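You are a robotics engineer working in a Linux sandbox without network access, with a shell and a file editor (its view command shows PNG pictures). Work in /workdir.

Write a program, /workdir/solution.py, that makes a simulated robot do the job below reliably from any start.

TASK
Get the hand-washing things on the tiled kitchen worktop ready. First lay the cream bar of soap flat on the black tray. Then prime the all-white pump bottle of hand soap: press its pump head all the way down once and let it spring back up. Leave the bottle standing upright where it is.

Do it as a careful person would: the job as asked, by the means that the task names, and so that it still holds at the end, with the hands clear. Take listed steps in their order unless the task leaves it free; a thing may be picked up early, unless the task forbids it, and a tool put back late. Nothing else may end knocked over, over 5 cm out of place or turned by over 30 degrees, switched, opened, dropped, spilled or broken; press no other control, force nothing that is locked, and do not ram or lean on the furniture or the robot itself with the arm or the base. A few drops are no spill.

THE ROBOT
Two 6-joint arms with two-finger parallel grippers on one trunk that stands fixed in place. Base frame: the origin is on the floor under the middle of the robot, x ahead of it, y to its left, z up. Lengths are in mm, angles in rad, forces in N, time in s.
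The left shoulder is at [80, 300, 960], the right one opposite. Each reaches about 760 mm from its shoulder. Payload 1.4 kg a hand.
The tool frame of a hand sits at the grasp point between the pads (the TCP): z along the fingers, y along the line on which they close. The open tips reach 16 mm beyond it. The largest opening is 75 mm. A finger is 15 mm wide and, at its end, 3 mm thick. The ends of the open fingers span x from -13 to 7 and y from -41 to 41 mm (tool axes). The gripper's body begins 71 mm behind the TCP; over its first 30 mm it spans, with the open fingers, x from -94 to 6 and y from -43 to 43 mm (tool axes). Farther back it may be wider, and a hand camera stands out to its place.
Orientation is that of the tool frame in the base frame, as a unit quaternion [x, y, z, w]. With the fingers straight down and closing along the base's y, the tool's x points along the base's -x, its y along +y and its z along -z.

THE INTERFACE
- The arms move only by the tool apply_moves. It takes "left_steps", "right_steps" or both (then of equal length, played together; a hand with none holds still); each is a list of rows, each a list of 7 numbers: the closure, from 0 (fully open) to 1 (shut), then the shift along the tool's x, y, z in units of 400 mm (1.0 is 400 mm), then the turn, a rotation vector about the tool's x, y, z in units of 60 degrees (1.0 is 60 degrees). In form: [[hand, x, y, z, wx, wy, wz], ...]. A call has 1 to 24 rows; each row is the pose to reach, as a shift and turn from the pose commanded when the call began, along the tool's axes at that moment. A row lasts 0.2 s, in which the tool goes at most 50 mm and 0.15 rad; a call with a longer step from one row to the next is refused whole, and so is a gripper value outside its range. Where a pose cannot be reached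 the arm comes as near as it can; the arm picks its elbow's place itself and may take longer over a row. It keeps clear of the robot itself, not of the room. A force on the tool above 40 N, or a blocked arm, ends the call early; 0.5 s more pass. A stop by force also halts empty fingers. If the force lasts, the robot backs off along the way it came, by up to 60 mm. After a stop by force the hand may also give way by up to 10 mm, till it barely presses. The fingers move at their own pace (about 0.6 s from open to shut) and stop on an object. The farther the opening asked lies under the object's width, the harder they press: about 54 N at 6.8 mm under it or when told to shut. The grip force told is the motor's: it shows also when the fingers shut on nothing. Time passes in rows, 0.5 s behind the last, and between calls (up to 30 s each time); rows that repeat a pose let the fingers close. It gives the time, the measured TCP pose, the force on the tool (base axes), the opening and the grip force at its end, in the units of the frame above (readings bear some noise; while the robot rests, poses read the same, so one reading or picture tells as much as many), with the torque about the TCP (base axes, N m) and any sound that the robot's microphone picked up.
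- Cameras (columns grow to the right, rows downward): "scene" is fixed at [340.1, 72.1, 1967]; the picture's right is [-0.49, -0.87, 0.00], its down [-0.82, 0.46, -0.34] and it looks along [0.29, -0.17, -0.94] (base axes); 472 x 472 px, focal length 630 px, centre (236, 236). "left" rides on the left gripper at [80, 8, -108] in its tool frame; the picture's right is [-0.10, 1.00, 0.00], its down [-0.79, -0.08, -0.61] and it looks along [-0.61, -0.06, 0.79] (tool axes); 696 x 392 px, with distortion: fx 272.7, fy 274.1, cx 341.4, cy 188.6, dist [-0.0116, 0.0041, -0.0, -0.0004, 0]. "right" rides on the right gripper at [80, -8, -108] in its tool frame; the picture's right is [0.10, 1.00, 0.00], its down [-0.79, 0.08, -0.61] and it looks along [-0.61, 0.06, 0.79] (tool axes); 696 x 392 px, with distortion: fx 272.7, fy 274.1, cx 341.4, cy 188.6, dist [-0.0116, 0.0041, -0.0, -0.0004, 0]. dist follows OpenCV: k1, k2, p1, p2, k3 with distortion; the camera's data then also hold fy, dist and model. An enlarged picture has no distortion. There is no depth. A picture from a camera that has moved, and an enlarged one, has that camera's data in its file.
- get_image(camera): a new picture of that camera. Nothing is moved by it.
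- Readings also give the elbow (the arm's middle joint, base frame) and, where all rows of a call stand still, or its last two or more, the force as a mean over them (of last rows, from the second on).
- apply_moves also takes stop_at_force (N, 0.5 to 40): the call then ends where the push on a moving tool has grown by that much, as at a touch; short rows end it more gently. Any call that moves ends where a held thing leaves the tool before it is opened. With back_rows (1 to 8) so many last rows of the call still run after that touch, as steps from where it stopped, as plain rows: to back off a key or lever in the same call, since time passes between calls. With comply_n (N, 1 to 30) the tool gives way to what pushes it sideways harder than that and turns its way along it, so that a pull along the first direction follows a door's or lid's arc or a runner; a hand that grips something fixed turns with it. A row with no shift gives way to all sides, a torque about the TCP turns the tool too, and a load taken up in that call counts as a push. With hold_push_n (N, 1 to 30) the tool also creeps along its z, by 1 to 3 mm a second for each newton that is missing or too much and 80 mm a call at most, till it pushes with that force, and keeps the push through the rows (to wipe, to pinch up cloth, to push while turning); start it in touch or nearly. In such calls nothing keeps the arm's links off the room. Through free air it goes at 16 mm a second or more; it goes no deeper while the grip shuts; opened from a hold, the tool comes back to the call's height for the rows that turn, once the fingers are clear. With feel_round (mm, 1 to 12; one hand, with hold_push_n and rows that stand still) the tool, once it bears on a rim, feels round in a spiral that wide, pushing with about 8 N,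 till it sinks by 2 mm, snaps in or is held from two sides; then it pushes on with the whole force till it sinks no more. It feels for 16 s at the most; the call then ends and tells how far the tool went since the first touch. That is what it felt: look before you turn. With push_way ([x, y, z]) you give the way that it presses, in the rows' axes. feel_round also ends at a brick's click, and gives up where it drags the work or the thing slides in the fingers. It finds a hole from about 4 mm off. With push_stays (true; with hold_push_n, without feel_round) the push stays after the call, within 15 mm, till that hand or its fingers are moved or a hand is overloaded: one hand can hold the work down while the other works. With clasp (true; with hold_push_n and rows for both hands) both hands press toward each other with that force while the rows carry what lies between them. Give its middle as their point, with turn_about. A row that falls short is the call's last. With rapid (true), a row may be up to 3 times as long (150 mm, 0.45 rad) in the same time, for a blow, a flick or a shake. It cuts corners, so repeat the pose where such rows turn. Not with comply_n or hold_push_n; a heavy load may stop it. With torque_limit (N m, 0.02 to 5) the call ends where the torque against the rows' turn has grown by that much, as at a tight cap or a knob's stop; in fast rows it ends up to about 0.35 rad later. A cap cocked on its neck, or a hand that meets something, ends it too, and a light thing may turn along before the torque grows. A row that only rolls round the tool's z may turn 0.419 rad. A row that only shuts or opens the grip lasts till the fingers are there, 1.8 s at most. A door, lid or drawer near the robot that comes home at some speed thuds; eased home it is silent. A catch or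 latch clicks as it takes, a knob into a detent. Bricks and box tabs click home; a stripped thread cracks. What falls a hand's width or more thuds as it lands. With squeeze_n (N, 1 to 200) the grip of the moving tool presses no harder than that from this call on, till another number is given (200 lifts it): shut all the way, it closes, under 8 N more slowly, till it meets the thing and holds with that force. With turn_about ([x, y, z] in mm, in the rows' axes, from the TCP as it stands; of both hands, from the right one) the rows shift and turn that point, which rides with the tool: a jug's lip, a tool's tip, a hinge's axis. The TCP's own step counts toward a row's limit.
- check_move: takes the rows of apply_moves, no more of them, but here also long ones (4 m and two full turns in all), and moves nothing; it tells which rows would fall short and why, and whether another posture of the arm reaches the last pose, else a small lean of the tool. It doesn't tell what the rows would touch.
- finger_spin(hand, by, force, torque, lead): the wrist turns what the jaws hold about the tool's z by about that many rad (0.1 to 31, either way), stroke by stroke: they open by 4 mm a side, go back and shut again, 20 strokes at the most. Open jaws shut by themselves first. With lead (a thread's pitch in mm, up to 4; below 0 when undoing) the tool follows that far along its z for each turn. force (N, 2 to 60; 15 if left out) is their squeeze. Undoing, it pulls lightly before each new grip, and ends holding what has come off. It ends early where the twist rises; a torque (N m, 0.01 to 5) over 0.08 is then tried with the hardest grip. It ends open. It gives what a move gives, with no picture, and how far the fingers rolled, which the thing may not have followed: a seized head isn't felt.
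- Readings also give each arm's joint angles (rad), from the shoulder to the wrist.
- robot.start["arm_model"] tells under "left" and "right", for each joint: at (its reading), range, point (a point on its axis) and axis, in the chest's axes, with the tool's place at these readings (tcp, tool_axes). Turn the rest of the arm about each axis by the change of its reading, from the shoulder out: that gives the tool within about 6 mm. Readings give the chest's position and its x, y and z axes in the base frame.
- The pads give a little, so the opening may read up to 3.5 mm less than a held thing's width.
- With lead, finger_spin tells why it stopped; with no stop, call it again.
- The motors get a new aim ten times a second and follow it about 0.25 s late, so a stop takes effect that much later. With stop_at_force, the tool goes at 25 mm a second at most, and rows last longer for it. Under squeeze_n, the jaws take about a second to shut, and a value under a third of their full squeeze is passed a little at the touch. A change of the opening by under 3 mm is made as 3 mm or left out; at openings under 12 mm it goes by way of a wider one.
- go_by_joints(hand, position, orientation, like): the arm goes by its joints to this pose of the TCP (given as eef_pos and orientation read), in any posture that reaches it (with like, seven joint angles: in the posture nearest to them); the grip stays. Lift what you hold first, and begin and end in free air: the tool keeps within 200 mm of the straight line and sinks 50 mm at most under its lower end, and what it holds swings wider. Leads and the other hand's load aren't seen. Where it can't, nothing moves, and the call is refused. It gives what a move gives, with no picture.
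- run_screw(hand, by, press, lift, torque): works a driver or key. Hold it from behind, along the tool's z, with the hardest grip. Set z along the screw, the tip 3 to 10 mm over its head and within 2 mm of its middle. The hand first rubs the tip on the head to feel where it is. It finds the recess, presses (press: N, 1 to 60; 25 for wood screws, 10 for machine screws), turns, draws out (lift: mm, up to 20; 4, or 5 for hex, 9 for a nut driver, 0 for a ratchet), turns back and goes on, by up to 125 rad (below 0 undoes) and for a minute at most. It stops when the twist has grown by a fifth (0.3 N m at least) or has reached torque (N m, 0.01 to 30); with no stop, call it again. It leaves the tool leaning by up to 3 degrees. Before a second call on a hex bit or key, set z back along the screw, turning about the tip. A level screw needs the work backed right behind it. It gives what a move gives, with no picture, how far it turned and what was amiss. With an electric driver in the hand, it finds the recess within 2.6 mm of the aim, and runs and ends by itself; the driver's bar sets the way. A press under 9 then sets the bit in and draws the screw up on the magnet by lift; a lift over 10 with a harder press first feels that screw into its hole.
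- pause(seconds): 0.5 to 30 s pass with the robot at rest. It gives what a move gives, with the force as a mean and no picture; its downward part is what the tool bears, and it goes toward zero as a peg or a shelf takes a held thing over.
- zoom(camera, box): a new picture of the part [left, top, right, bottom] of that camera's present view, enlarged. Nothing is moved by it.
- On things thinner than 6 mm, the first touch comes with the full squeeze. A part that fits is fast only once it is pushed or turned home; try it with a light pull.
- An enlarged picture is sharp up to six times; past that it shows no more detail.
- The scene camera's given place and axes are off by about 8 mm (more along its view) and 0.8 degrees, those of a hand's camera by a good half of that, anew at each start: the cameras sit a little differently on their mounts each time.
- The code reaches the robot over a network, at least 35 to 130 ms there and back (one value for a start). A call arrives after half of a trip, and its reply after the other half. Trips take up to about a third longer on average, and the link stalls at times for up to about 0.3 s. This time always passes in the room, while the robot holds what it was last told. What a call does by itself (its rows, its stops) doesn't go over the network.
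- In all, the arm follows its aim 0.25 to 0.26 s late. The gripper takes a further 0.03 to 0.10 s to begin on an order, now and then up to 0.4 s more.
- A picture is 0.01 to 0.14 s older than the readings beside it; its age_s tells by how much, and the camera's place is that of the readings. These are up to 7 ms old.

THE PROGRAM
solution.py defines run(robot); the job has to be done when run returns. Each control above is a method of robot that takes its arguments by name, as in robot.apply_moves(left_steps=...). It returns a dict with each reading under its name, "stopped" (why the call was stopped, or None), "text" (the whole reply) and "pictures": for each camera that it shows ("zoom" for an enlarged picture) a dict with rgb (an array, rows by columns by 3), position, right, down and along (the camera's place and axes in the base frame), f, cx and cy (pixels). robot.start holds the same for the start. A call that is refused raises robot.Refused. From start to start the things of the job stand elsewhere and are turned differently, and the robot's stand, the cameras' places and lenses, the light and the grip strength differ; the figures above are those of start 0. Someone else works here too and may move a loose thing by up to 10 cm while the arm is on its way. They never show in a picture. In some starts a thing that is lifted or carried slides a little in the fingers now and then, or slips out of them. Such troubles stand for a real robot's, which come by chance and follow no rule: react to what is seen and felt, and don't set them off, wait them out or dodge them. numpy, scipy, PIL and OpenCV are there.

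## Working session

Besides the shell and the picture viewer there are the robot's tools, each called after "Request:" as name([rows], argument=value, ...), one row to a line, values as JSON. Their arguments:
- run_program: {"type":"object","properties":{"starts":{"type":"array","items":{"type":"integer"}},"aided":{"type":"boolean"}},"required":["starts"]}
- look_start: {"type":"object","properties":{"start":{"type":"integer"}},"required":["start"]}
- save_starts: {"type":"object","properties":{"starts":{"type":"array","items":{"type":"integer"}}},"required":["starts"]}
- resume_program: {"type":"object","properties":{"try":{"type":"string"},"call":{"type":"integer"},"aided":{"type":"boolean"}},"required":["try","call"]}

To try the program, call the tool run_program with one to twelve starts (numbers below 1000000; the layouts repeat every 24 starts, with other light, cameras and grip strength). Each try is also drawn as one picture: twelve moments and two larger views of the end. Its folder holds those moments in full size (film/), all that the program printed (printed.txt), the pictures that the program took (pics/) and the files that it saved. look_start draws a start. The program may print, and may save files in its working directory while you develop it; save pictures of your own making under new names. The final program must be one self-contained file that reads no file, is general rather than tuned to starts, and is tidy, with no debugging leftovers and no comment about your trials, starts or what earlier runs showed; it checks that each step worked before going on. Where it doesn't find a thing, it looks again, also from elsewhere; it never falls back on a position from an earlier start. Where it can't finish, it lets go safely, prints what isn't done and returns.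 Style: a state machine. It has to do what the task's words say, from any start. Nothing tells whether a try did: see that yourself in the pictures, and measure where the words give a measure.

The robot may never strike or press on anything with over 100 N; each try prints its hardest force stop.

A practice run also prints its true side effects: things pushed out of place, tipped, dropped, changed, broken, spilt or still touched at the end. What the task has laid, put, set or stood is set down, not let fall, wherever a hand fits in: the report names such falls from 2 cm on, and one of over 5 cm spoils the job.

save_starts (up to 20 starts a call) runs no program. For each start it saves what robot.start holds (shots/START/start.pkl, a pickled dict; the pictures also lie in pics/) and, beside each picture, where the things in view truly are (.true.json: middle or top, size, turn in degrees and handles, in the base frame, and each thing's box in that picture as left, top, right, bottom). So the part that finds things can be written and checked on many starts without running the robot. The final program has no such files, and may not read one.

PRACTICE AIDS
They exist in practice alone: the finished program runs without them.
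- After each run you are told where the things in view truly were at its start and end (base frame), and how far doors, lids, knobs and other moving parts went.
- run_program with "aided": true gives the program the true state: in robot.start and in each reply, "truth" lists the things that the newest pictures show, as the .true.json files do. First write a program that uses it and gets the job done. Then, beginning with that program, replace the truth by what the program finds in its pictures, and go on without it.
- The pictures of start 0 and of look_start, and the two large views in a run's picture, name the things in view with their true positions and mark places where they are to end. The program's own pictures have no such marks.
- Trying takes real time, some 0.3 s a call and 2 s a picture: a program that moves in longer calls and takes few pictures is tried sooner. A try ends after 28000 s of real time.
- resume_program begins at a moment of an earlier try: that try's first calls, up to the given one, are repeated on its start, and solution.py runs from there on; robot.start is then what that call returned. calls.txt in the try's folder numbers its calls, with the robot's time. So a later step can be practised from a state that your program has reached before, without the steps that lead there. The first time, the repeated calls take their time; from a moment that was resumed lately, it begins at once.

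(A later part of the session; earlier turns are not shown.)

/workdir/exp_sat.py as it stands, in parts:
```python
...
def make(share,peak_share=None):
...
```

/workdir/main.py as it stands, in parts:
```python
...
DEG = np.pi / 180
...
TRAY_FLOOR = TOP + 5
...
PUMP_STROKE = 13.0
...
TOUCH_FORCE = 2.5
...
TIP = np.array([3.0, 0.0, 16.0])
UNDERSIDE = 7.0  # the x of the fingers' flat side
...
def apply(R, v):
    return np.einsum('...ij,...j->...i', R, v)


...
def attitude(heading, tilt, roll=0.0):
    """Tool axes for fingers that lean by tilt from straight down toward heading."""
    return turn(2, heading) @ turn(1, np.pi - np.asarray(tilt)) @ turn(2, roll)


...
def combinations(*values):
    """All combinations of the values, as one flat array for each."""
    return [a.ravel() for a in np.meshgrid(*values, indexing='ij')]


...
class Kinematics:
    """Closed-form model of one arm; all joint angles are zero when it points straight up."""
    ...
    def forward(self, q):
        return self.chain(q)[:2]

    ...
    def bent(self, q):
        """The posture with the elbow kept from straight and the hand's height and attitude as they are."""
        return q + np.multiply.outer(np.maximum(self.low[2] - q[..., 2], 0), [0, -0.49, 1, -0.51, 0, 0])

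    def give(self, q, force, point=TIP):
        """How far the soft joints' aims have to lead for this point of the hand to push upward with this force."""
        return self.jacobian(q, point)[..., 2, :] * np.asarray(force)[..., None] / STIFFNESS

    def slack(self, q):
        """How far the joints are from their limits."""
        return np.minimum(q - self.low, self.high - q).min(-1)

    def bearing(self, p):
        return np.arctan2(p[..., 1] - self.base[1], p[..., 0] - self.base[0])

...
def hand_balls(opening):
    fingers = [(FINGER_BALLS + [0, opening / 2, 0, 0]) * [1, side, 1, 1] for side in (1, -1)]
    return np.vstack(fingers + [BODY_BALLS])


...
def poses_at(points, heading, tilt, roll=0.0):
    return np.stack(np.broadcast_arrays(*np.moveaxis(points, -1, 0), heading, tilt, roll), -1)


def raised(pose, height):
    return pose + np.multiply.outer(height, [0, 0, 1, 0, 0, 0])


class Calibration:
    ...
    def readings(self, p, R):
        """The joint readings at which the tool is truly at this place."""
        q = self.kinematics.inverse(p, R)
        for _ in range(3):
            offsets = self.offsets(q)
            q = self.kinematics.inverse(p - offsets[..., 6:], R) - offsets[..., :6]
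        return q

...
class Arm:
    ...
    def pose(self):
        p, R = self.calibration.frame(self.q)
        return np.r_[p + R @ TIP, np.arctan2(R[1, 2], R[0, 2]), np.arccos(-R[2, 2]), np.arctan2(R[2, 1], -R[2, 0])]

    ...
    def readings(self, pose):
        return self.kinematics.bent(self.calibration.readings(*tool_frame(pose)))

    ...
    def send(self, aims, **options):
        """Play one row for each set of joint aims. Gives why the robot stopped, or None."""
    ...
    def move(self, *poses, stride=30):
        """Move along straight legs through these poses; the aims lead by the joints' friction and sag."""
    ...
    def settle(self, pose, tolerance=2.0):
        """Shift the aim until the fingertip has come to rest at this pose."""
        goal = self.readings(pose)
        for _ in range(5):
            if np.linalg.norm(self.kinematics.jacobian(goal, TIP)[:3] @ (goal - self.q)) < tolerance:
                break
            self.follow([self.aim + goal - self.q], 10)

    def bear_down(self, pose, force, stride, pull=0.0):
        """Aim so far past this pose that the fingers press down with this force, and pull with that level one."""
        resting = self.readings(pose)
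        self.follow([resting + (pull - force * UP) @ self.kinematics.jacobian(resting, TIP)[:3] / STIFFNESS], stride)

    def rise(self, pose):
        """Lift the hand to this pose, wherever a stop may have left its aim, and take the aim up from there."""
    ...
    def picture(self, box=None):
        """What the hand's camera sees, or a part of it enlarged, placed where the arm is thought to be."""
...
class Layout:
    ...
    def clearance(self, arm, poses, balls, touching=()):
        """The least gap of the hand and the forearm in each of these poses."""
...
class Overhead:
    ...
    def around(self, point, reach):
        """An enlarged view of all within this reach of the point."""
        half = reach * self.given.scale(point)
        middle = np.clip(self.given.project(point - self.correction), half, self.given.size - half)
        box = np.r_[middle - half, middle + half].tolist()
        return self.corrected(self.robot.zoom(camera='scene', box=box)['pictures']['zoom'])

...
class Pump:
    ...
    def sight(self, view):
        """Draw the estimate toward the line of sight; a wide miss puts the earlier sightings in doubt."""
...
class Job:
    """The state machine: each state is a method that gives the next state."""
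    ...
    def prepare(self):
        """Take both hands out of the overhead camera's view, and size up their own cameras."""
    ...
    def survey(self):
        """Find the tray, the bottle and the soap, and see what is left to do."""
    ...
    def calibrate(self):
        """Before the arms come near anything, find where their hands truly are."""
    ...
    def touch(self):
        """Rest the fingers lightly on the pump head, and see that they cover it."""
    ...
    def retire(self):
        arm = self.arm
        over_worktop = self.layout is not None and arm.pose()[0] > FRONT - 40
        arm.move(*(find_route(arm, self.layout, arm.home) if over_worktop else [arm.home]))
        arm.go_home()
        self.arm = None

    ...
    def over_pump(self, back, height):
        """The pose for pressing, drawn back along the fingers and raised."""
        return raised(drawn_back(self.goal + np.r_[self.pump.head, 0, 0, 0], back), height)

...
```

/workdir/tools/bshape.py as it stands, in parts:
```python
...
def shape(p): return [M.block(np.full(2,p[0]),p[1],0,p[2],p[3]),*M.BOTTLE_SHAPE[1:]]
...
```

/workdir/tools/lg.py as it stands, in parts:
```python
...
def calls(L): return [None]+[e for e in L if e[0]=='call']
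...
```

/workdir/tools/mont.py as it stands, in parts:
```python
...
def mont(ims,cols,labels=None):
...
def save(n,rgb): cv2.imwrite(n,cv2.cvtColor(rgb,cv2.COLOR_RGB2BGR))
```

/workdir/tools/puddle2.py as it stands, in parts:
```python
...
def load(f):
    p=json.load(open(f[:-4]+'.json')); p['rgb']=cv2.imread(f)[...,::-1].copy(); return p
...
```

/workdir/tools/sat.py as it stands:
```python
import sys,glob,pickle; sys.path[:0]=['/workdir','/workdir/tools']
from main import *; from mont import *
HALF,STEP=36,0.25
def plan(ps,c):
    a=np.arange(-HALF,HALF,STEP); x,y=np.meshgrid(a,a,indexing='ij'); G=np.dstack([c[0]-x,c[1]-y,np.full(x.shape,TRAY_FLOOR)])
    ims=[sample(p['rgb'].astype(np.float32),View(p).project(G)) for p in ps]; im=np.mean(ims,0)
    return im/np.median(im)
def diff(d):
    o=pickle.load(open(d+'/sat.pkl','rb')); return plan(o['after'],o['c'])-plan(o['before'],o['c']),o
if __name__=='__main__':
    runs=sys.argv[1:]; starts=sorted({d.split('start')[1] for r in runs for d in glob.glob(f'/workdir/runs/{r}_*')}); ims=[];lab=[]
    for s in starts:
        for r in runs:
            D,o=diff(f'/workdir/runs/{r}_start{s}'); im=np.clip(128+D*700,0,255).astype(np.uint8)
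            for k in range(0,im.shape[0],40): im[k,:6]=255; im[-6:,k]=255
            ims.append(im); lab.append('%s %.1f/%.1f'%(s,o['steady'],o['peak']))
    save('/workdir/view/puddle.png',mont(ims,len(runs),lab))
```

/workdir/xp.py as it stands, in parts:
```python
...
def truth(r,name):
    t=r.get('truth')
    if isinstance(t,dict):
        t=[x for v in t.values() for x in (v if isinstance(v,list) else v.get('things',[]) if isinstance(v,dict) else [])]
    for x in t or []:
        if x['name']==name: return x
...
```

View /workdir/view/puddle.png

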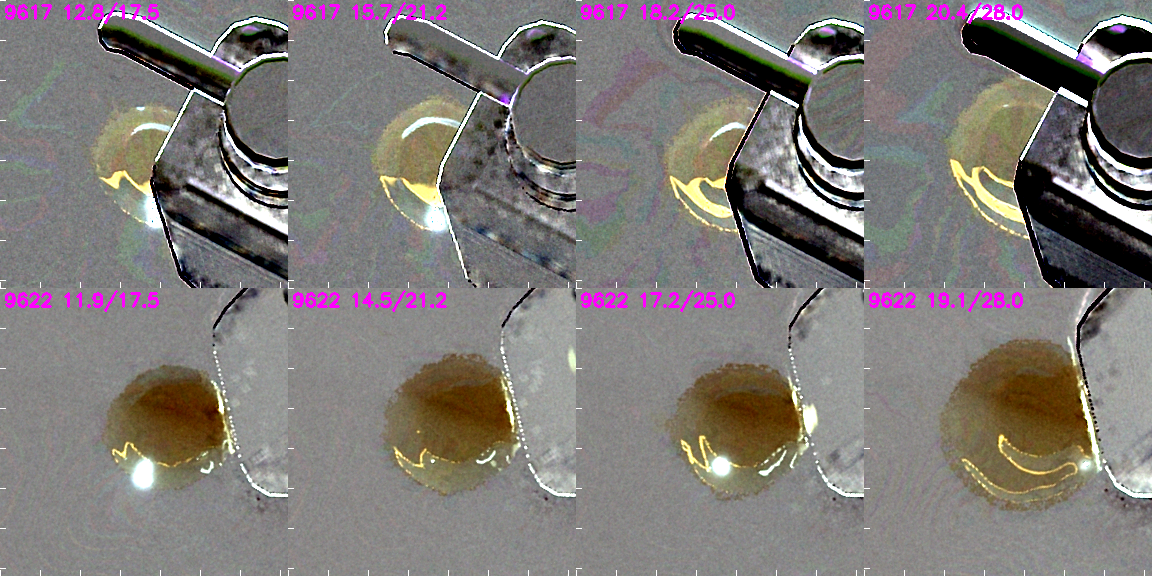

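```bash
cd /workdir && for d in runs/074_* runs/075_* runs/082_*; do python3 - $d <<'EOF'
import sys
L=[l.split() for l in open(sys.argv[1]+'/calls.txt') if l[0].isdigit()]
k=max(i for i,l in enumerate(L) if l[-1]=='go_by_joints'); j=max(i for i in range(k) if L[i][-1]=='get_image')
if L[j-1][-1]=='pause': print(sys.argv[1],'blocked, stroke took %.1f s'%(float(L[j-2][1])-float(L[j-3][1])))
EOF
done
cat > exp_full.py <<'EOF'
"""Practice only: one slow stroke in static steps of known depth, with many pictures of the tray at each."""
import sys
sys.path.insert(0,'/workdir')
import dev,main,pickle
from main import *
def exp(robot):
    J=Job(robot); J.prepare(); J.survey(); J.calibrate(); J.survey()
    T=robot.truth; b=np.array(T['hand soap bottle']['centre'][:2]); d=T['hand soap pump']['centre'][:2]-b
    c=J.layout.bottle[:2]+45*d/np.linalg.norm(d)-J.overhead.correction[:2]; out={'c':c}
    def shots():
        ps=[]
        for _ in range(5):
            J.overhead.around(np.r_[c,TRAY_FLOOR]+J.overhead.correction,60); ps.append(robot.last['pictures']['zoom'])
        return ps
    out['before']=shots(); J.aim()
    arm,head=J.arm,J.pump.head; k=arm.kinematics
    side=np.sign(J.goal[3]-k.bearing(head)) or 1
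    swing,tilt,beyond=combinations(side*np.arange(50,90,1),np.arange(88,95,2),[26,30])
    contact=np.c_[np.full(len(tilt),UNDERSIDE),0*tilt,TIP[2]-beyond]
    heading=k.bearing(head)+swing*DEG
    poses=poses_at(head+apply(attitude(heading,tilt*DEG),TIP-contact),heading,tilt*DEG)
    q=arm.readings(poses); ok=(k.slack(q)>0.04)&(J.layout.clearance(arm,raised(poses,-13),hand_balls(8),['pump'])>0)
    w=np.where(ok,np.abs(k.give(q,1.0,contact)).max(1),9); i=w.argmin()
    J.goal=poses[i]-np.r_[head,0,0,0]
    arm.move(J.over_pump(0,18),stride=10); arm.settle(J.over_pump(0,18),3); J.pump.sight(arm.picture())
    J.touch(); touch,contact=arm.pose(),J.pump.contact; S=[]; stopped=None
    for F in np.arange(6,25,1.5):
        sunk=arm.readings(raised(touch,-min(F-TOUCH_FORCE,PUMP_STROKE-1)))
        aim=sunk+k.give(sunk,-F,contact)
        if np.abs(k.give(sunk,-F,contact)).max()>0.148: break
        stopped=arm.send(np.linspace(arm.aim,aim,4)[[1,2,3,3,3]])
        S.append((float(F),robot.truth['hand soap pump']['now']))
        if stopped or S[-1][1]>12.9: break
    print(S,stopped); out.update(steady=S[-1][0],peak=max(z for _,z in S))
    if not stopped: arm.bear_down(touch,TOUCH_FORCE,8)
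    arm.rise(raised(touch,25)); arm.move(J.over_pump(100,40),stride=12); J.retire()
    out['after']=shots(); pickle.dump(out,open('sat.pkl','wb'))
def run(robot):
    dev.run(robot,exp)
EOF
cp exp_full.py solution.py
```

```text
runs/074_start7205 blocked, stroke took 3.5 s
runs/074_start7207 blocked, stroke took 3.0 s
```

Request:
run_program(starts=[9621,7221,7208,7202], aided=true)

```text
start 9621: the program ran to its end; ended at 128 s after 100 calls; force stops 0; side effects: none; picture: runs/088_start9621/film.png
truly, at the start (base frame, mm): bar of soap middle [626.0, 120.0, 892.0], turned -63.0 degrees; tea tray top [633.0, -220.0, 886.0], turned -155.0 degrees; hand soap pump middle [596.0, -238.0, 1051.0], slid to -0.0 (shut 0.0, open 13.0); left burner knob middle [507.0, -430.0, 780.0], turned to -0.0 degrees (shut 0.0, open 150.0); hand soap bottle middle [588.0, -241.0, 958.0], turned 115.0 degrees; lacquer tray middle [633.0, -220.0, 890.0], turned -155.0 degrees; rear burner knob middle [507.0, -430.0, 700.0], turned to -0.0 degrees (shut 0.0, open 150.0); chopstick drawer middle [702.0, -61.0, 767.0], slid to 0.0 (shut 0.0, open 400.0); right sink cupboard door middle [523.0, 448.0, 505.0], turned to 0.0 degrees (shut 0.0, open 100.0); fish grill drawer middle [602.0, -655.0, 704.0], slid to 0.0 (shut 0.0, open 320.0)
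truly, at the end (base frame, mm): bar of soap middle [626.0, 120.0, 892.0], turned -63.0 degrees; tea tray top [633.0, -220.0, 886.0], turned -155.0 degrees; hand soap pump middle [595.0, -238.0, 1051.0], slid to -0.0 (shut 0.0, open 13.0); hand soap bottle middle [588.0, -241.0, 958.0], turned 115.0 degrees; left burner knob middle [507.0, -430.0, 780.0], turned to -0.0 degrees (shut 0.0, open 150.0); lacquer tray middle [633.0, -220.0, 890.0], turned -155.0 degrees; rear burner knob middle [507.0, -430.0, 700.0], turned to -0.0 degrees (shut 0.0, open 150.0)
truly, parts that move: hand soap pump slides from 0 (shut) to 13 (open) mm: -0 at the start, -0 to 10.2 on the way, -0 at the end; left burner knob turns from 0 (shut) to 150 (open) degrees: -0 at the start, -0 to -0 on the way, -0 at the end; rear burner knob turns from 0 (shut) to 150 (open) degrees: -0 at the start, -0 to -0 on the way, -0 at the end; chopstick drawer slides from 0 (shut) to 400 (open) mm: 0 at the start, 0 to 0 on the way, 0 at the end; right sink cupboard door turns from 0 (shut) to 100 (open) degrees: 0 at the start, 0 to 0 on the way, 0 at the end; fish grill drawer slides from 0 (shut) to 320 (open) mm: 0 at the start, 0 to 0 on the way, 0 at the end
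[(6.0, 3.1), (7.5, 3.5), (9.0, 5.0), (10.5, 6.5), (12.0, 7.6), (13.5, 8.0), (15.0, 8.4), (16.5, 10.2), (18.0, 10.2)] None

start 7221: the program ran to its end; ended at 120 s after 99 calls; force stops 0; side effects: none; picture: runs/088_start7221/film.png
truly, at the start (base frame, mm): bar of soap middle [626.0, 120.0, 892.0], turned -63.0 degrees; tea tray top [633.0, -220.0, 886.0], turned -155.0 degrees; hand soap pump middle [596.0, -238.0, 1051.0], slid to -0.0 (shut 0.0, open 13.0); left burner knob middle [507.0, -430.0, 780.0], turned to -0.0 degrees (shut 0.0, open 150.0); hand soap bottle middle [588.0, -241.0, 958.0], turned 115.0 degrees; lacquer tray middle [633.0, -220.0, 890.0], turned -155.0 degrees; rear burner knob middle [507.0, -430.0, 700.0], turned to -0.0 degrees (shut 0.0, open 150.0); chopstick drawer middle [702.0, -61.0, 767.0], slid to 0.0 (shut 0.0, open 400.0); right sink cupboard door middle [523.0, 448.0, 505.0], turned to 0.0 degrees (shut 0.0, open 100.0); fish grill drawer middle [602.0, -655.0, 704.0], slid to 0.0 (shut 0.0, open 320.0)
truly, at the end (base frame, mm): bar of soap middle [626.0, 120.0, 892.0], turned -63.0 degrees; tea tray top [633.0, -220.0, 886.0], turned -155.0 degrees; hand soap pump middle [596.0, -238.0, 1051.0], slid to -0.0 (shut 0.0, open 13.0); hand soap bottle middle [588.0, -242.0, 958.0], turned 115.0 degrees; left burner knob middle [507.0, -430.0, 780.0], turned to -0.0 degrees (shut 0.0, open 150.0); lacquer tray middle [633.0, -220.0, 890.0], turned -155.0 degrees; rear burner knob middle [507.0, -430.0, 700.0], turned to -0.0 degrees (shut 0.0, open 150.0)
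truly, parts that move: hand soap pump slides from 0 (shut) to 13 (open) mm: -0 at the start, -0 to 11.2 on the way, -0 at the end; left burner knob turns from 0 (shut) to 150 (open) degrees: -0 at the start, -0 to -0 on the way, -0 at the end; rear burner knob turns from 0 (shut) to 150 (open) degrees: -0 at the start, -0 to -0 on the way, -0 at the end; chopstick drawer slides from 0 (shut) to 400 (open) mm: 0 at the start, 0 to 0 on the way, 0 at the end; right sink cupboard door turns from 0 (shut) to 100 (open) degrees: 0 at the start, 0 to 0 on the way, 0 at the end; fish grill drawer slides from 0 (shut) to 320 (open) mm: 0 at the start, 0 to 0 on the way, 0 at the end
[(6.0, 2.8), (7.5, 5.0), (9.0, 6.5), (10.5, 6.7), (12.0, 7.8), (13.5, 9.1), (15.0, 9.6), (16.5, 10.6), (18.0, 11.2)] None

start 7208: the program ran to its end; ended at 119 s after 93 calls; force stops 0; side effects: none; picture: runs/088_start7208/film.png
truly, at the start (base frame, mm): bar of soap middle [769.0, 171.0, 892.0], turned -94.0 degrees; tea tray top [623.0, -199.0, 886.0], turned -55.0 degrees; hand soap pump middle [648.0, -233.0, 1051.0], slid to -0.0 (shut 0.0, open 13.0); left burner knob middle [507.0, -430.0, 780.0], turned to 0.0 degrees (shut 0.0, open 150.0); lacquer tray middle [623.0, -199.0, 890.0], turned -55.0 degrees; rear burner knob middle [507.0, -430.0, 700.0], turned to 0.0 degrees (shut 0.0, open 150.0); hand soap bottle middle [652.0, -240.0, 957.0], turned -145.0 degrees; chopstick drawer middle [702.0, -61.0, 767.0], slid to 0.0 (shut 0.0, open 400.0); right sink cupboard door middle [523.0, 448.0, 505.0], turned to 0.0 degrees (shut 0.0, open 100.0); fish grill drawer middle [602.0, -655.0, 704.0], slid to 0.0 (shut 0.0, open 320.0)
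truly, at the end (base frame, mm): bar of soap middle [769.0, 171.0, 892.0], turned -94.0 degrees; tea tray top [623.0, -199.0, 886.0], turned -55.0 degrees; hand soap pump middle [648.0, -233.0, 1051.0], slid to -0.0 (shut 0.0, open 13.0); hand soap bottle middle [652.0, -240.0, 958.0], turned -145.0 degrees; lacquer tray middle [623.0, -199.0, 890.0], turned -55.0 degrees; left burner knob middle [507.0, -430.0, 780.0], turned to 0.0 degrees (shut 0.0, open 150.0); chopstick drawer middle [702.0, -61.0, 767.0], slid to 0.0 (shut 0.0, open 400.0); rear burner knob middle [507.0, -430.0, 700.0], turned to 0.0 degrees (shut 0.0, open 150.0)
truly, parts that move: hand soap pump slides from 0 (shut) to 13 (open) mm: -0 at the start, -0 to 11.5 on the way, -0 at the end; left burner knob turns from 0 (shut) to 150 (open) degrees: 0 at the start, 0 to 0 on the way, 0 at the end; rear burner knob turns from 0 (shut) to 150 (open) degrees: 0 at the start, 0 to 0 on the way, 0 at the end; chopstick drawer slides from 0 (shut) to 400 (open) mm: 0 at the start, 0 to 0 on the way, 0 at the end; right sink cupboard door turns from 0 (shut) to 100 (open) degrees: 0 at the start, 0 to 0 on the way, 0 at the end; fish grill drawer slides from 0 (shut) to 320 (open) mm: 0 at the start, 0 to 0 on the way, 0 at the end
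[(6.0, 3.1), (7.5, 5.0), (9.0, 5.4), (10.5, 6.2), (12.0, 7.0), (13.5, 8.7), (15.0, 9.3), (16.5, 10.3), (18.0, 11.5)] None
 self.robot.apply_moves(**{self.hand + '_steps': rows.tolist()}, **options)
  File "/workdir/dev.py", line 14, in g
    r=f(**kw); s.n+=1; s.last=r
           ~~~~~~~~~~~~^^
Refused: row 3 steps farther than a row can; nothing moved

start 7202: the program ran to its end; ended at 109 s after 86 calls; force stops 0; side effects: none; picture: runs/088_start7202/film.png
truly, at the start (base frame, mm): bar of soap middle [627.0, 86.0, 892.0], turned -134.0 degrees; tea tray top [636.0, -260.0, 886.0], turned -77.0 degrees; hand soap pump middle [646.0, -301.0, 1051.0], slid to -0.0 (shut 0.0, open 13.0); left burner knob middle [507.0, -430.0, 780.0], turned to 0.0 degrees (shut 0.0, open 150.0); lacquer tray middle [636.0, -260.0, 890.0], turned -77.0 degrees; rear burner knob middle [507.0, -430.0, 700.0], turned to 0.0 degrees (shut 0.0, open 150.0); hand soap bottle middle [647.0, -309.0, 957.0], turned -167.0 degrees; chopstick drawer middle [702.0, -61.0, 767.0], slid to 0.0 (shut 0.0, open 400.0); right sink cupboard door middle [523.0, 448.0, 505.0], turned to 0.0 degrees (shut 0.0, open 100.0)
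truly, at the end (base frame, mm): bar of soap middle [627.0, 86.0, 892.0], turned -134.0 degrees; tea tray top [636.0, -260.0, 886.0], turned -77.0 degrees; hand soap pump middle [647.0, -301.0, 1051.0], slid to -0.0 (shut 0.0, open 13.0); hand soap bottle middle [648.0, -309.0, 957.0], turned -167.0 degrees; lacquer tray middle [636.0, -260.0, 890.0], turned -77.0 degrees; left burner knob middle [507.0, -430.0, 780.0], turned to 0.0 degrees (shut 0.0, open 150.0); rear burner knob middle [507.0, -430.0, 700.0], turned to 0.0 degrees (shut 0.0, open 150.0); chopstick drawer middle [702.0, -61.0, 767.0], slid to 0.0 (shut 0.0, open 400.0)
truly, parts that move: hand soap pump slides from 0 (shut) to 13 (open) mm: -0 at the start, -0 to 13 on the way, -0 at the end; left burner knob turns from 0 (shut) to 150 (open) degrees: 0 at the start, 0 to 0 on the way, 0 at the end; rear burner knob turns from 0 (shut) to 150 (open) degrees: 0 at the start, 0 to 0 on the way, 0 at the end; chopstick drawer slides from 0 (shut) to 400 (open) mm: 0 at the start, 0 to 0 on the way, 0 at the end; right sink cupboard door turns from 0 (shut) to 100 (open) degrees: 0 at the start, 0 to 0 on the way, 0 at the end
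[(6.0, 4.1), (7.5, 5.2), (9.0, 6.6), (10.5, 8.7), (12.0, 10.8), (13.5, 10.9), (15.0, 13.0)] None
 self.robot.apply_moves(**{self.hand + '_steps': rows.tolist()}, **options)
  File "/workdir/dev.py", line 14, in g
    r=f(**kw); s.n+=1; s.last=r
           ~~~~~~~~~~~~^^
Refused: row 4 steps farther than a row can; nothing moved
```

```bash
cd /workdir && cp solution_v2.py solution.py && cd tools && python3 - <<'EOF'
from sat import *
ims=[];lab=[]
for d in sorted(glob.glob('/workdir/runs/088_*')):
    try: D,o=diff(d)
    except Exception as e: print(d,e); continue
    im=np.clip(128+D*700,0,255).astype(np.uint8)
    for k in range(0,im.shape[0],40): im[k,:6]=255; im[-6:,k]=255
    ims.append(im); lab.append('%s %.1f N %.1f mm'%(d[-4:],o['steady'],o['peak']))
save('/workdir/view/puddle.png',mont(ims,4,lab))
EOF
```

```text
/workdir/runs/088_start7202 [Errno 2] No such file or directory: '/workdir/runs/088_start7202/sat.pkl'
/workdir/runs/088_start7208 [Errno 2] No such file or directory: '/workdir/runs/088_start7208/sat.pkl'
```

View /workdir/view/puddle.png

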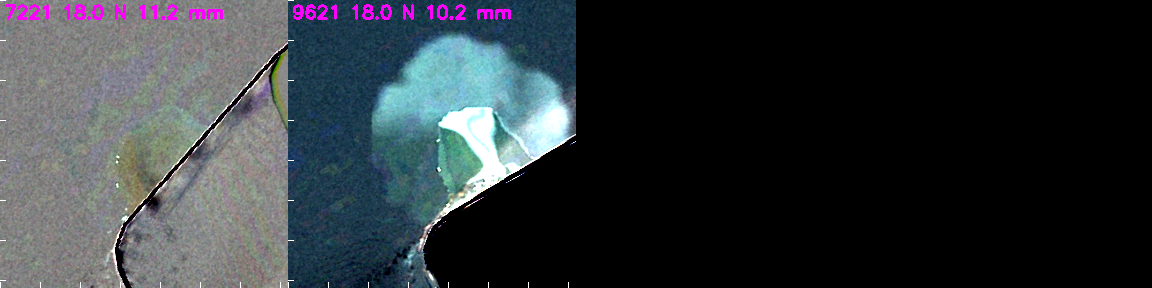

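```bash
cd /workdir && python3 - <<'EOF'
s=open('exp_full.py').read()
s=s.replace("if not stopped: arm.bear_down(touch,TOUCH_FORCE,8)","if not stopped: arm.send(np.linspace(arm.aim,first,12)[1:])").replace("S=[]; stopped=None","S=[]; stopped=None; first=arm.aim.copy()")
open('exp_full.py','w').write(s)
EOF
cp exp_full.py solution.py
```

```text
(no output)
```

Request:
run_program(starts=[7202,7208,7203], aided=true)

```text
start 7202: the program ran to its end; ended at 107 s after 86 calls; force stops 0; side effects: none; picture: runs/089_start7202/film.png
truly, at the start (base frame, mm): bar of soap middle [627.0, 86.0, 892.0], turned -134.0 degrees; tea tray top [636.0, -260.0, 886.0], turned -77.0 degrees; hand soap pump middle [646.0, -301.0, 1051.0], slid to -0.0 (shut 0.0, open 13.0); left burner knob middle [507.0, -430.0, 780.0], turned to 0.0 degrees (shut 0.0, open 150.0); lacquer tray middle [636.0, -260.0, 890.0], turned -77.0 degrees; rear burner knob middle [507.0, -430.0, 700.0], turned to 0.0 degrees (shut 0.0, open 150.0); hand soap bottle middle [647.0, -309.0, 957.0], turned -167.0 degrees; chopstick drawer middle [702.0, -61.0, 767.0], slid to 0.0 (shut 0.0, open 400.0); right sink cupboard door middle [523.0, 448.0, 505.0], turned to 0.0 degrees (shut 0.0, open 100.0)
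truly, at the end (base frame, mm): bar of soap middle [622.0, 161.0, 892.0], turned -132.0 degrees; tea tray top [636.0, -260.0, 886.0], turned -77.0 degrees; hand soap pump middle [648.0, -300.0, 1051.0], slid to -0.0 (shut 0.0, open 13.0); hand soap bottle middle [649.0, -308.0, 957.0], turned -168.0 degrees; lacquer tray middle [636.0, -260.0, 890.0], turned -77.0 degrees; left burner knob middle [507.0, -430.0, 780.0], turned to 0.0 degrees (shut 0.0, open 150.0); rear burner knob middle [507.0, -430.0, 700.0], turned to 0.0 degrees (shut 0.0, open 150.0); chopstick drawer middle [702.0, -61.0, 767.0], slid to 0.0 (shut 0.0, open 400.0)
truly, parts that move: hand soap pump slides from 0 (shut) to 13 (open) mm: -0 at the start, -0 to 13 on the way, -0 at the end; left burner knob turns from 0 (shut) to 150 (open) degrees: 0 at the start, 0 to 0 on the way, 0 at the end; rear burner knob turns from 0 (shut) to 150 (open) degrees: 0 at the start, 0 to 0 on the way, 0 at the end; chopstick drawer slides from 0 (shut) to 400 (open) mm: 0 at the start, 0 to 0 on the way, 0 at the end; right sink cupboard door turns from 0 (shut) to 100 (open) degrees: 0 at the start, 0 to 0 on the way, 0 at the end
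[(6.0, 4.1), (7.5, 5.7), (9.0, 7.3), (10.5, 9.4), (12.0, 9.4), (13.5, 10.2), (15.0, 10.8), (16.5, 12.2), (18.0, 13.0)] None
 self.robot.apply_moves(**{self.hand + '_steps': rows.tolist()}, **options)
  File "/workdir/dev.py", line 14, in g
    r=f(**kw); s.n+=1; s.last=r
           ~~~~~~~~~~~~^^
Refused: row 4 steps farther than a row can; nothing moved

start 7208: the program ran to its end; ended at 114 s after 92 calls; force stops 0; side effects: none; picture: runs/089_start7208/film.png
truly, at the start (base frame, mm): bar of soap middle [769.0, 171.0, 892.0], turned -94.0 degrees; tea tray top [623.0, -199.0, 886.0], turned -55.0 degrees; hand soap pump middle [648.0, -233.0, 1051.0], slid to -0.0 (shut 0.0, open 13.0); left burner knob middle [507.0, -430.0, 780.0], turned to 0.0 degrees (shut 0.0, open 150.0); lacquer tray middle [623.0, -199.0, 890.0], turned -55.0 degrees; rear burner knob middle [507.0, -430.0, 700.0], turned to 0.0 degrees (shut 0.0, open 150.0); hand soap bottle middle [652.0, -240.0, 957.0], turned -145.0 degrees; chopstick drawer middle [702.0, -61.0, 767.0], slid to 0.0 (shut 0.0, open 400.0); right sink cupboard door middle [523.0, 448.0, 505.0], turned to 0.0 degrees (shut 0.0, open 100.0); fish grill drawer middle [602.0, -655.0, 704.0], slid to 0.0 (shut 0.0, open 320.0)
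truly, at the end (base frame, mm): bar of soap middle [769.0, 171.0, 892.0], turned -94.0 degrees; tea tray top [623.0, -199.0, 886.0], turned -55.0 degrees; hand soap pump middle [648.0, -233.0, 1051.0], slid to -0.0 (shut 0.0, open 13.0); hand soap bottle middle [652.0, -240.0, 958.0], turned -145.0 degrees; lacquer tray middle [623.0, -199.0, 890.0], turned -55.0 degrees; left burner knob middle [507.0, -430.0, 780.0], turned to 0.0 degrees (shut 0.0, open 150.0); chopstick drawer middle [702.0, -61.0, 767.0], slid to 0.0 (shut 0.0, open 400.0); rear burner knob middle [507.0, -430.0, 700.0], turned to 0.0 degrees (shut 0.0, open 150.0)
truly, parts that move: hand soap pump slides from 0 (shut) to 13 (open) mm: -0 at the start, -0 to 12.3 on the way, -0 at the end; left burner knob turns from 0 (shut) to 150 (open) degrees: 0 at the start, 0 to 0 on the way, 0 at the end; rear burner knob turns from 0 (shut) to 150 (open) degrees: 0 at the start, 0 to 0 on the way, 0 at the end; chopstick drawer slides from 0 (shut) to 400 (open) mm: 0 at the start, 0 to 0 on the way, 0 at the end; right sink cupboard door turns from 0 (shut) to 100 (open) degrees: 0 at the start, 0 to 0 on the way, 0 at the end; fish grill drawer slides from 0 (shut) to 320 (open) mm: 0 at the start, 0 to 0 on the way, 0 at the end
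[(6.0, 4.0), (7.5, 4.9), (9.0, 6.2), (10.5, 7.6), (12.0, 7.7), (13.5, 8.8), (15.0, 8.6), (16.5, 10.9), (18.0, 11.8), (19.5, 12.3)] None
 self.robot.apply_moves(**{self.hand + '_steps': rows.tolist()}, **options)
  File "/workdir/dev.py", line 14, in g
    r=f(**kw); s.n+=1; s.last=r
           ~~~~~~~~~~~~^^
Refused: row 3 steps farther than a row can; nothing moved

start 7203: the program ran to its end; ended at 119 s after 91 calls; force stops 0; side effects: none; picture: runs/089_start7203/film.png
truly, at the start (base frame, mm): bar of soap middle [633.0, 73.0, 892.0], turned 159.0 degrees; tea tray top [655.0, -214.0, 885.0], turned -99.0 degrees; hand soap pump middle [648.0, -255.0, 1050.0], slid to -0.0 (shut 0.0, open 13.0); left burner knob middle [507.0, -430.0, 780.0], turned to 0.0 degrees (shut 0.0, open 150.0); rear burner knob middle [507.0, -430.0, 700.0], turned to -0.0 degrees (shut 0.0, open 150.0); hand soap bottle middle [647.0, -263.0, 957.0], turned 171.0 degrees; lacquer tray middle [655.0, -214.0, 889.0], turned -99.0 degrees; chopstick drawer middle [702.0, -61.0, 767.0], slid to 0.0 (shut 0.0, open 400.0); right sink cupboard door middle [523.0, 448.0, 505.0], turned to 0.0 degrees (shut 0.0, open 100.0); fish grill drawer middle [602.0, -655.0, 704.0], slid to 0.0 (shut 0.0, open 320.0)
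truly, at the end (base frame, mm): bar of soap middle [633.0, 73.0, 892.0], turned 159.0 degrees; tea tray top [655.0, -214.0, 885.0], turned -99.0 degrees; hand soap pump middle [649.0, -255.0, 1050.0], slid to -0.0 (shut 0.0, open 13.0); hand soap bottle middle [648.0, -263.0, 957.0], turned 171.0 degrees; lacquer tray middle [655.0, -214.0, 889.0], turned -99.0 degrees; left burner knob middle [507.0, -430.0, 780.0], turned to 0.0 degrees (shut 0.0, open 150.0); chopstick drawer middle [702.0, -61.0, 767.0], slid to 0.0 (shut 0.0, open 400.0); rear burner knob middle [507.0, -430.0, 700.0], turned to -0.0 degrees (shut 0.0, open 150.0)
truly, parts that move: hand soap pump slides from 0 (shut) to 13 (open) mm: -0 at the start, -0 to 12.5 on the way, -0 at the end; left burner knob turns from 0 (shut) to 150 (open) degrees: 0 at the start, 0 to 0 on the way, 0 at the end; rear burner knob turns from 0 (shut) to 150 (open) degrees: -0 at the start, -0 to -0 on the way, -0 at the end; chopstick drawer slides from 0 (shut) to 400 (open) mm: 0 at the start, 0 to 0 on the way, 0 at the end; right sink cupboard door turns from 0 (shut) to 100 (open) degrees: 0 at the start, 0 to 0 on the way, 0 at the end; fish grill drawer slides from 0 (shut) to 320 (open) mm: 0 at the start, 0 to 0 on the way, 0 at the end
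[(6.0, 5.0), (7.5, 5.6), (9.0, 5.6), (10.5, 7.2), (12.0, 9.0), (13.5, 9.1), (15.0, 11.6), (16.5, 12.5), (18.0, 12.5)] None
 self.robot.apply_moves(**{self.hand + '_steps': rows.tolist()}, **options)
  File "/workdir/dev.py", line 14, in g
    r=f(**kw); s.n+=1; s.last=r
           ~~~~~~~~~~~~^^
Refused: row 4 steps farther than a row can; nothing moved
```

```bash
cd /workdir && cat > solution.py <<'EOF'
import sys
sys.path.insert(0,'/workdir')
import exp_sat
def run(robot):
    exp_sat.make(1.0)(robot)
EOF
```

```text
(no output)
```

Request:
run_program(starts=[7202,7203], aided=true)

```text
start 7202: the program ran to its end; ended at 78 s after 81 calls; force stops 0; side effects: none; picture: runs/090_start7202/film.png
truly, at the start (base frame, mm): bar of soap middle [627.0, 86.0, 892.0], turned -134.0 degrees; tea tray top [636.0, -260.0, 886.0], turned -77.0 degrees; hand soap pump middle [646.0, -301.0, 1051.0], slid to -0.0 (shut 0.0, open 13.0); left burner knob middle [507.0, -430.0, 780.0], turned to 0.0 degrees (shut 0.0, open 150.0); lacquer tray middle [636.0, -260.0, 890.0], turned -77.0 degrees; rear burner knob middle [507.0, -430.0, 700.0], turned to 0.0 degrees (shut 0.0, open 150.0); hand soap bottle middle [647.0, -309.0, 957.0], turned -167.0 degrees; chopstick drawer middle [702.0, -61.0, 767.0], slid to 0.0 (shut 0.0, open 400.0); right sink cupboard door middle [523.0, 448.0, 505.0], turned to 0.0 degrees (shut 0.0, open 100.0)
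truly, at the end (base frame, mm): bar of soap middle [627.0, 86.0, 892.0], turned -134.0 degrees; tea tray top [636.0, -260.0, 886.0], turned -77.0 degrees; hand soap pump middle [646.0, -301.0, 1051.0], slid to -0.0 (shut 0.0, open 13.0); left burner knob middle [507.0, -430.0, 780.0], turned to 0.0 degrees (shut 0.0, open 150.0); hand soap bottle middle [648.0, -309.0, 957.0], turned -167.0 degrees; lacquer tray middle [636.0, -260.0, 890.0], turned -77.0 degrees; rear burner knob middle [507.0, -430.0, 700.0], turned to 0.0 degrees (shut 0.0, open 150.0)
truly, parts that move: hand soap pump slides from 0 (shut) to 13 (open) mm: -0 at the start, -0 to 2.6 on the way, -0 at the end; left burner knob turns from 0 (shut) to 150 (open) degrees: 0 at the start, 0 to 0 on the way, 0 at the end; rear burner knob turns from 0 (shut) to 150 (open) degrees: 0 at the start, 0 to 0 on the way, 0 at the end; chopstick drawer slides from 0 (shut) to 400 (open) mm: 0 at the start, 0 to 0 on the way, 0 at the end; right sink cupboard door turns from 0 (shut) to 100 (open) degrees: 0 at the start, 0 to 0 on the way, 0 at the end; fish grill drawer slides from 0 (shut) to 320 (open) mm: 0 at the start, 0 to 0 on the way, 0 at the end
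steady 25.0 peak 25.0 None

start 7203: the program ran to its end; ended at 86 s after 81 calls; force stops 0; side effects: none; picture: runs/090_start7203/film.png
truly, at the start (base frame, mm): bar of soap middle [633.0, 73.0, 892.0], turned 159.0 degrees; tea tray top [655.0, -214.0, 885.0], turned -99.0 degrees; hand soap pump middle [648.0, -255.0, 1050.0], slid to -0.0 (shut 0.0, open 13.0); left burner knob middle [507.0, -430.0, 780.0], turned to 0.0 degrees (shut 0.0, open 150.0); rear burner knob middle [507.0, -430.0, 700.0], turned to -0.0 degrees (shut 0.0, open 150.0); hand soap bottle middle [647.0, -263.0, 957.0], turned 171.0 degrees; lacquer tray middle [655.0, -214.0, 889.0], turned -99.0 degrees; chopstick drawer middle [702.0, -61.0, 767.0], slid to 0.0 (shut 0.0, open 400.0); right sink cupboard door middle [523.0, 448.0, 505.0], turned to 0.0 degrees (shut 0.0, open 100.0); fish grill drawer middle [602.0, -655.0, 704.0], slid to 0.0 (shut 0.0, open 320.0)
truly, at the end (base frame, mm): bar of soap middle [633.0, 73.0, 892.0], turned 159.0 degrees; tea tray top [655.0, -214.0, 885.0], turned -99.0 degrees; hand soap pump middle [648.0, -255.0, 1050.0], slid to -0.0 (shut 0.0, open 13.0); left burner knob middle [507.0, -430.0, 780.0], turned to 0.0 degrees (shut 0.0, open 150.0); hand soap bottle middle [647.0, -263.0, 957.0], turned 171.0 degrees; lacquer tray middle [655.0, -214.0, 889.0], turned -99.0 degrees; rear burner knob middle [507.0, -430.0, 700.0], turned to -0.0 degrees (shut 0.0, open 150.0)
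truly, parts that move: hand soap pump slides from 0 (shut) to 13 (open) mm: -0 at the start, -0 to 2.5 on the way, -0 at the end; left burner knob turns from 0 (shut) to 150 (open) degrees: 0 at the start, 0 to 0 on the way, 0 at the end; rear burner knob turns from 0 (shut) to 150 (open) degrees: -0 at the start, -0 to -0 on the way, -0 at the end; chopstick drawer slides from 0 (shut) to 400 (open) mm: 0 at the start, 0 to 0 on the way, 0 at the end; right sink cupboard door turns from 0 (shut) to 100 (open) degrees: 0 at the start, 0 to 0 on the way, 0 at the end; fish grill drawer slides from 0 (shut) to 320 (open) mm: 0 at the start, 0 to 0 on the way, 0 at the end
steady 24.5 peak 25.0 None
```

```bash
cd /workdir && cp solution_v2.py solution.py && cd tools && python3 - <<'EOF'
from sat import *
ims=[];lab=[]
for d in sorted(glob.glob('/workdir/runs/089_*'))+sorted(glob.glob('/workdir/runs/090_*'))+['/workdir/runs/081_start7208']:
    try: D,o=diff(d)
    except Exception as e: print(d,e); continue
    im=np.clip(128+D*900,0,255).astype(np.uint8)
    for k in range(0,im.shape[0],40): im[k,:6]=255; im[-6:,k]=255
    ims.append(im); lab.append('%s %.1f N, %.1f %s'%(d[-4:],o['steady'],o['peak'],'mm' if '089_' in d else 'N'))
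save('/workdir/view/puddle.png',mont(ims,3,lab))
EOF
```

```text
/workdir/runs/089_start7202 [Errno 2] No such file or directory: '/workdir/runs/089_start7202/sat.pkl'
/workdir/runs/089_start7203 [Errno 2] No such file or directory: '/workdir/runs/089_start7203/sat.pkl'
/workdir/runs/089_start7208 [Errno 2] No such file or directory: '/workdir/runs/089_start7208/sat.pkl'
```

View /workdir/view/puddle.png

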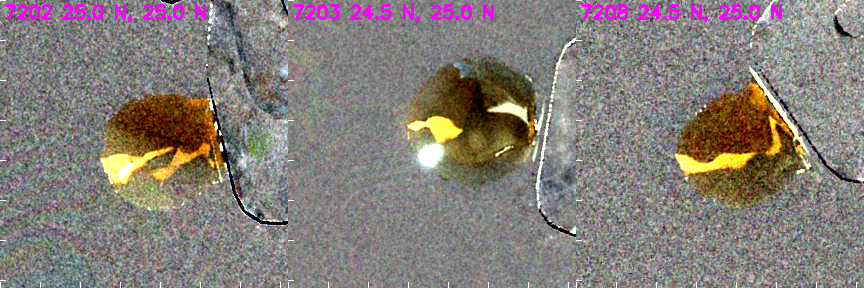

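```bash
cd /workdir && grep -A14 Traceback runs/089_start7202/trace.txt | grep -E "File|^    " | cut -c1-150; python3 - <<'EOF'
import sys,pickle,glob; sys.path.insert(0,'/workdir')
from main import *
np.set_printoptions(precision=2,suppress=True,linewidth=200)
L=pickle.load(open('/workdir/runs/089_start7202/log.pkl','rb'))
k=Kinematics(L[0][1],'right'); print('limits',np.degrees(k.low),np.degrees(k.high))
S=[e for e in L if e[0]=='send']; print('last q',np.degrees(S[-1][5]))
print('--- blocked near stroke')
L=pickle.load(open('/workdir/runs/081_start7207/log.pkl','rb'))
for e in L:
    if e[0]=='call' and e[2].get('rapid'): print(e[3]['text'][-900:]); print([x for x in e[3] if not x.startswith(('left','right'))])
    if e[0]=='send' and len(e[4])==24 and e[6]: print('q0',e[2]); print('lead',e[4][[8,11]]-e[2]); print('aim',e[4][[8,11]]); print('q after',e[5]); print(k.forward(e[4][[8,11]])[0],k.forward(e[2])[0])
EOF
```

```text
  File "/workdir/dev.py", line 69, in run
    try: (fn or main.run)(spy)
         ~~~~~~~~~~~~~~~~^^^^^
  File "solution.py", line 36, in exp
    arm.rise(raised(touch,25)); arm.move(J.over_pump(100,40),stride=12); J.retire()
                                                                         ~~~~~~~~^^
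  File "/workdir/main.py", line 1825, in retire
    arm.move(*(find_route(arm, self.layout, arm.home) if over_worktop else [arm.home]))
    ~~~~~~~~^^^^^^^^^^^^^^^^^^^^^^^^^^^^^^^^^^^^^^^^^^^^^^^^^^^^^^^^^^^^^^^^^^^^^^^^^^^
  File "/workdir/main.py", line 896, in move
    self.follow(aims + self.sag(goals), stride)
    ~~~~~~~~~~~^^^^^^^^^^^^^^^^^^^^^^^^^^^^^^^^
  File "/workdir/main.py", line 881, in follow
    stopped = self.send(np.transpose([np.interp(marks, way, joint) for joint in aims.T]))
limits [-148.    -88.     33.24  -88.    -88.   -118.  ] [173. 118. 175.  88.  88. 118.]
last q [-19.02  56.21  55.81  87.72 -85.42 116.43]
--- blocked near stroke
9
left_eef_pos: [368.8, 353.5, 999.1]
left_orientation: [-0.086, 0.951, 0.028, 0.296]
left_force: [-0.2, 0.4, 0.6]
left_torque: [0.01, -0.02, -0.02]
left_opening: 75.0
left_finger_force: 0.1
left_joint angles: [-0.168, -0.227, 0.0, 2.019, 0.744, 1.58, 0.009]
left_elbow: [21.0, 293.0, 1217.0]
right_eef_pos: [711.4, -141.9, 1066.8]
right_orientation: [-0.349, 0.605, 0.325, 0.638]
right_force: [-8.8, -0.5, -0.1]
right_torque: [-0.01, -0.15, -0.01]
right_opening: 8.2
right_finger_force: 0.0
right_joint angles: [0.035, 0.935, 0.0, 0.929, -0.335, 0.614, -0.017]
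right_elbow: [292.0, -292.1, 1116.8]
right joints allow a turn about the tool's z of: [2.094, -1.92]
chest position: [0.1, 0.1, 960.1]
chest axes: [[1.0, 0.0, 0.0], [0.0, 1.0, 0.0], [0.0, 0.0, 1.0]]
stops so far: 1
stopped in row 12 (right hand): the arm was blocked (hand on something outside); the commanded pose is now the measured one
['stopped', 'text', 'clock', 'chest position', 'chest axes', 'stops so far', 'stopped in row 12 (right hand)', 'truth', 'pictures']
q0 [ 0.04  0.95  0.88 -0.26 -0.96 -0.01]
lead [[-0.    0.19  0.16  0.34  0.    0.  ]
 [-0.    0.2   0.17  0.36  0.    0.  ]]
aim [[ 0.04  1.14  1.04  0.08 -0.96 -0.01]
 [ 0.04  1.15  1.05  0.1  -0.96 -0.01]]
q after [ 0.04  0.94  0.93 -0.34 -0.96 -0.02]
[[ 651.92 -142.37  835.95]
 [ 645.25 -142.62  824.52]] [ 711.09 -140.01 1062.89]
```

```bash
cd /workdir && cat > tools/blk4.py <<'EOF'
import sys,pickle,glob; sys.path.insert(0,'/workdir')
from main import *
rows=[]
for f in sorted(glob.glob('/workdir/runs/*/log.pkl')):
    if int(f.split('/')[-2][:3])<27: continue
    try: L=pickle.load(open(f,'rb'))
    except Exception as e: continue
    st=[e for e in L if e[0]=='start']
    if not st: continue
    K={h:Kinematics(st[0][1],h) for h in('left','right')}; call=None; t0=0; tprev=0
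    for e in L:
        if e[0]=='call':
            if 'clock' in e[3]: tprev,t0=t0,e[3]['clock']
            call=e
        if e[0]=='send':
            _,h,q0,a0,aims,q1,stop=e; aims=K[h].bent(np.asarray(aims))
            if len(aims)>24 or len(aims)<8 or call[1]!='apply_moves': continue
            p0=K[h].forward(q0)[0]
            if p0[2]<1020 or p0[0]<520: continue
            lead=aims-q0
            if lead[:,3].max()<0.25 or np.abs(lead[:,[0,4]]).max()>0.05 or lead[:,1].max()<0.1: continue
            if call[2].get('hold_push_n') or call[2].get('stop_at_force'): continue
            r=int(stop.split('row ')[1].split()[0]) if stop else 0
            rows.append(dict(run=f.split('/')[-2],hand=h,q0=q0,a0=a0,aims=aims,stop=r,rapid=bool(call[2].get('rapid')),K=K[h],dt=t0-tprev,q1=q1,text=stop))
pickle.dump(rows,open('/workdir/tools/strokes.pkl','wb')); print(len(rows),sum(r['stop']>0 for r in rows),sum(r['rapid'] for r in rows))
EOF
time python3 tools/blk4.py; cat tools/blk3.py | head -40
```

```text
291 125 117
import sys,glob,pickle
sys.path.insert(0,'/workdir')
from main import *
np.set_printoptions(precision=3,suppress=True,linewidth=220)
for d in sorted(sum([glob.glob(f'/workdir/runs/{n}*') for n in sys.argv[1:]],[])):
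    L=pickle.load(open(d+'/log.pkl','rb')); start=L[0][1]; st=None; seen=0
    for i,e in enumerate(L):
        if e[0]=='state': st=e[1]; seen=0
        if e[0]!='send' or st!='drag': continue
        _,h,q0,a0,aims,q1,r=e; K=Kinematics(start,h)
        p1,R1=K.forward(q1 if not r else q0); p,R=K.forward(aims[-1]); 
        if np.linalg.norm(p-p1)<25 and not r: continue
        seen+=1
        if seen not in (2,3): continue
        rep=L[i-1][3]
        pp,RR=K.forward(np.vstack([a0,aims]))
        print(d[18:].ljust(9),seen,(r or ' '*11+'ok     ')[11:18],len(aims),'dp %.0f'%np.linalg.norm(p-p1),'dr %.2f'%np.linalg.norm(rotvec(R1.T@R)),'err',aims[-1]-(q1 if not r else q0),'daim %.1f'%np.linalg.norm(pp[-1]-pp[0]),'moved',(K.forward(q1)[0]-K.forward(q0)[0]).round(1))
real	0m8.986s
user	0m3.473s
sys	0m4.377s
```

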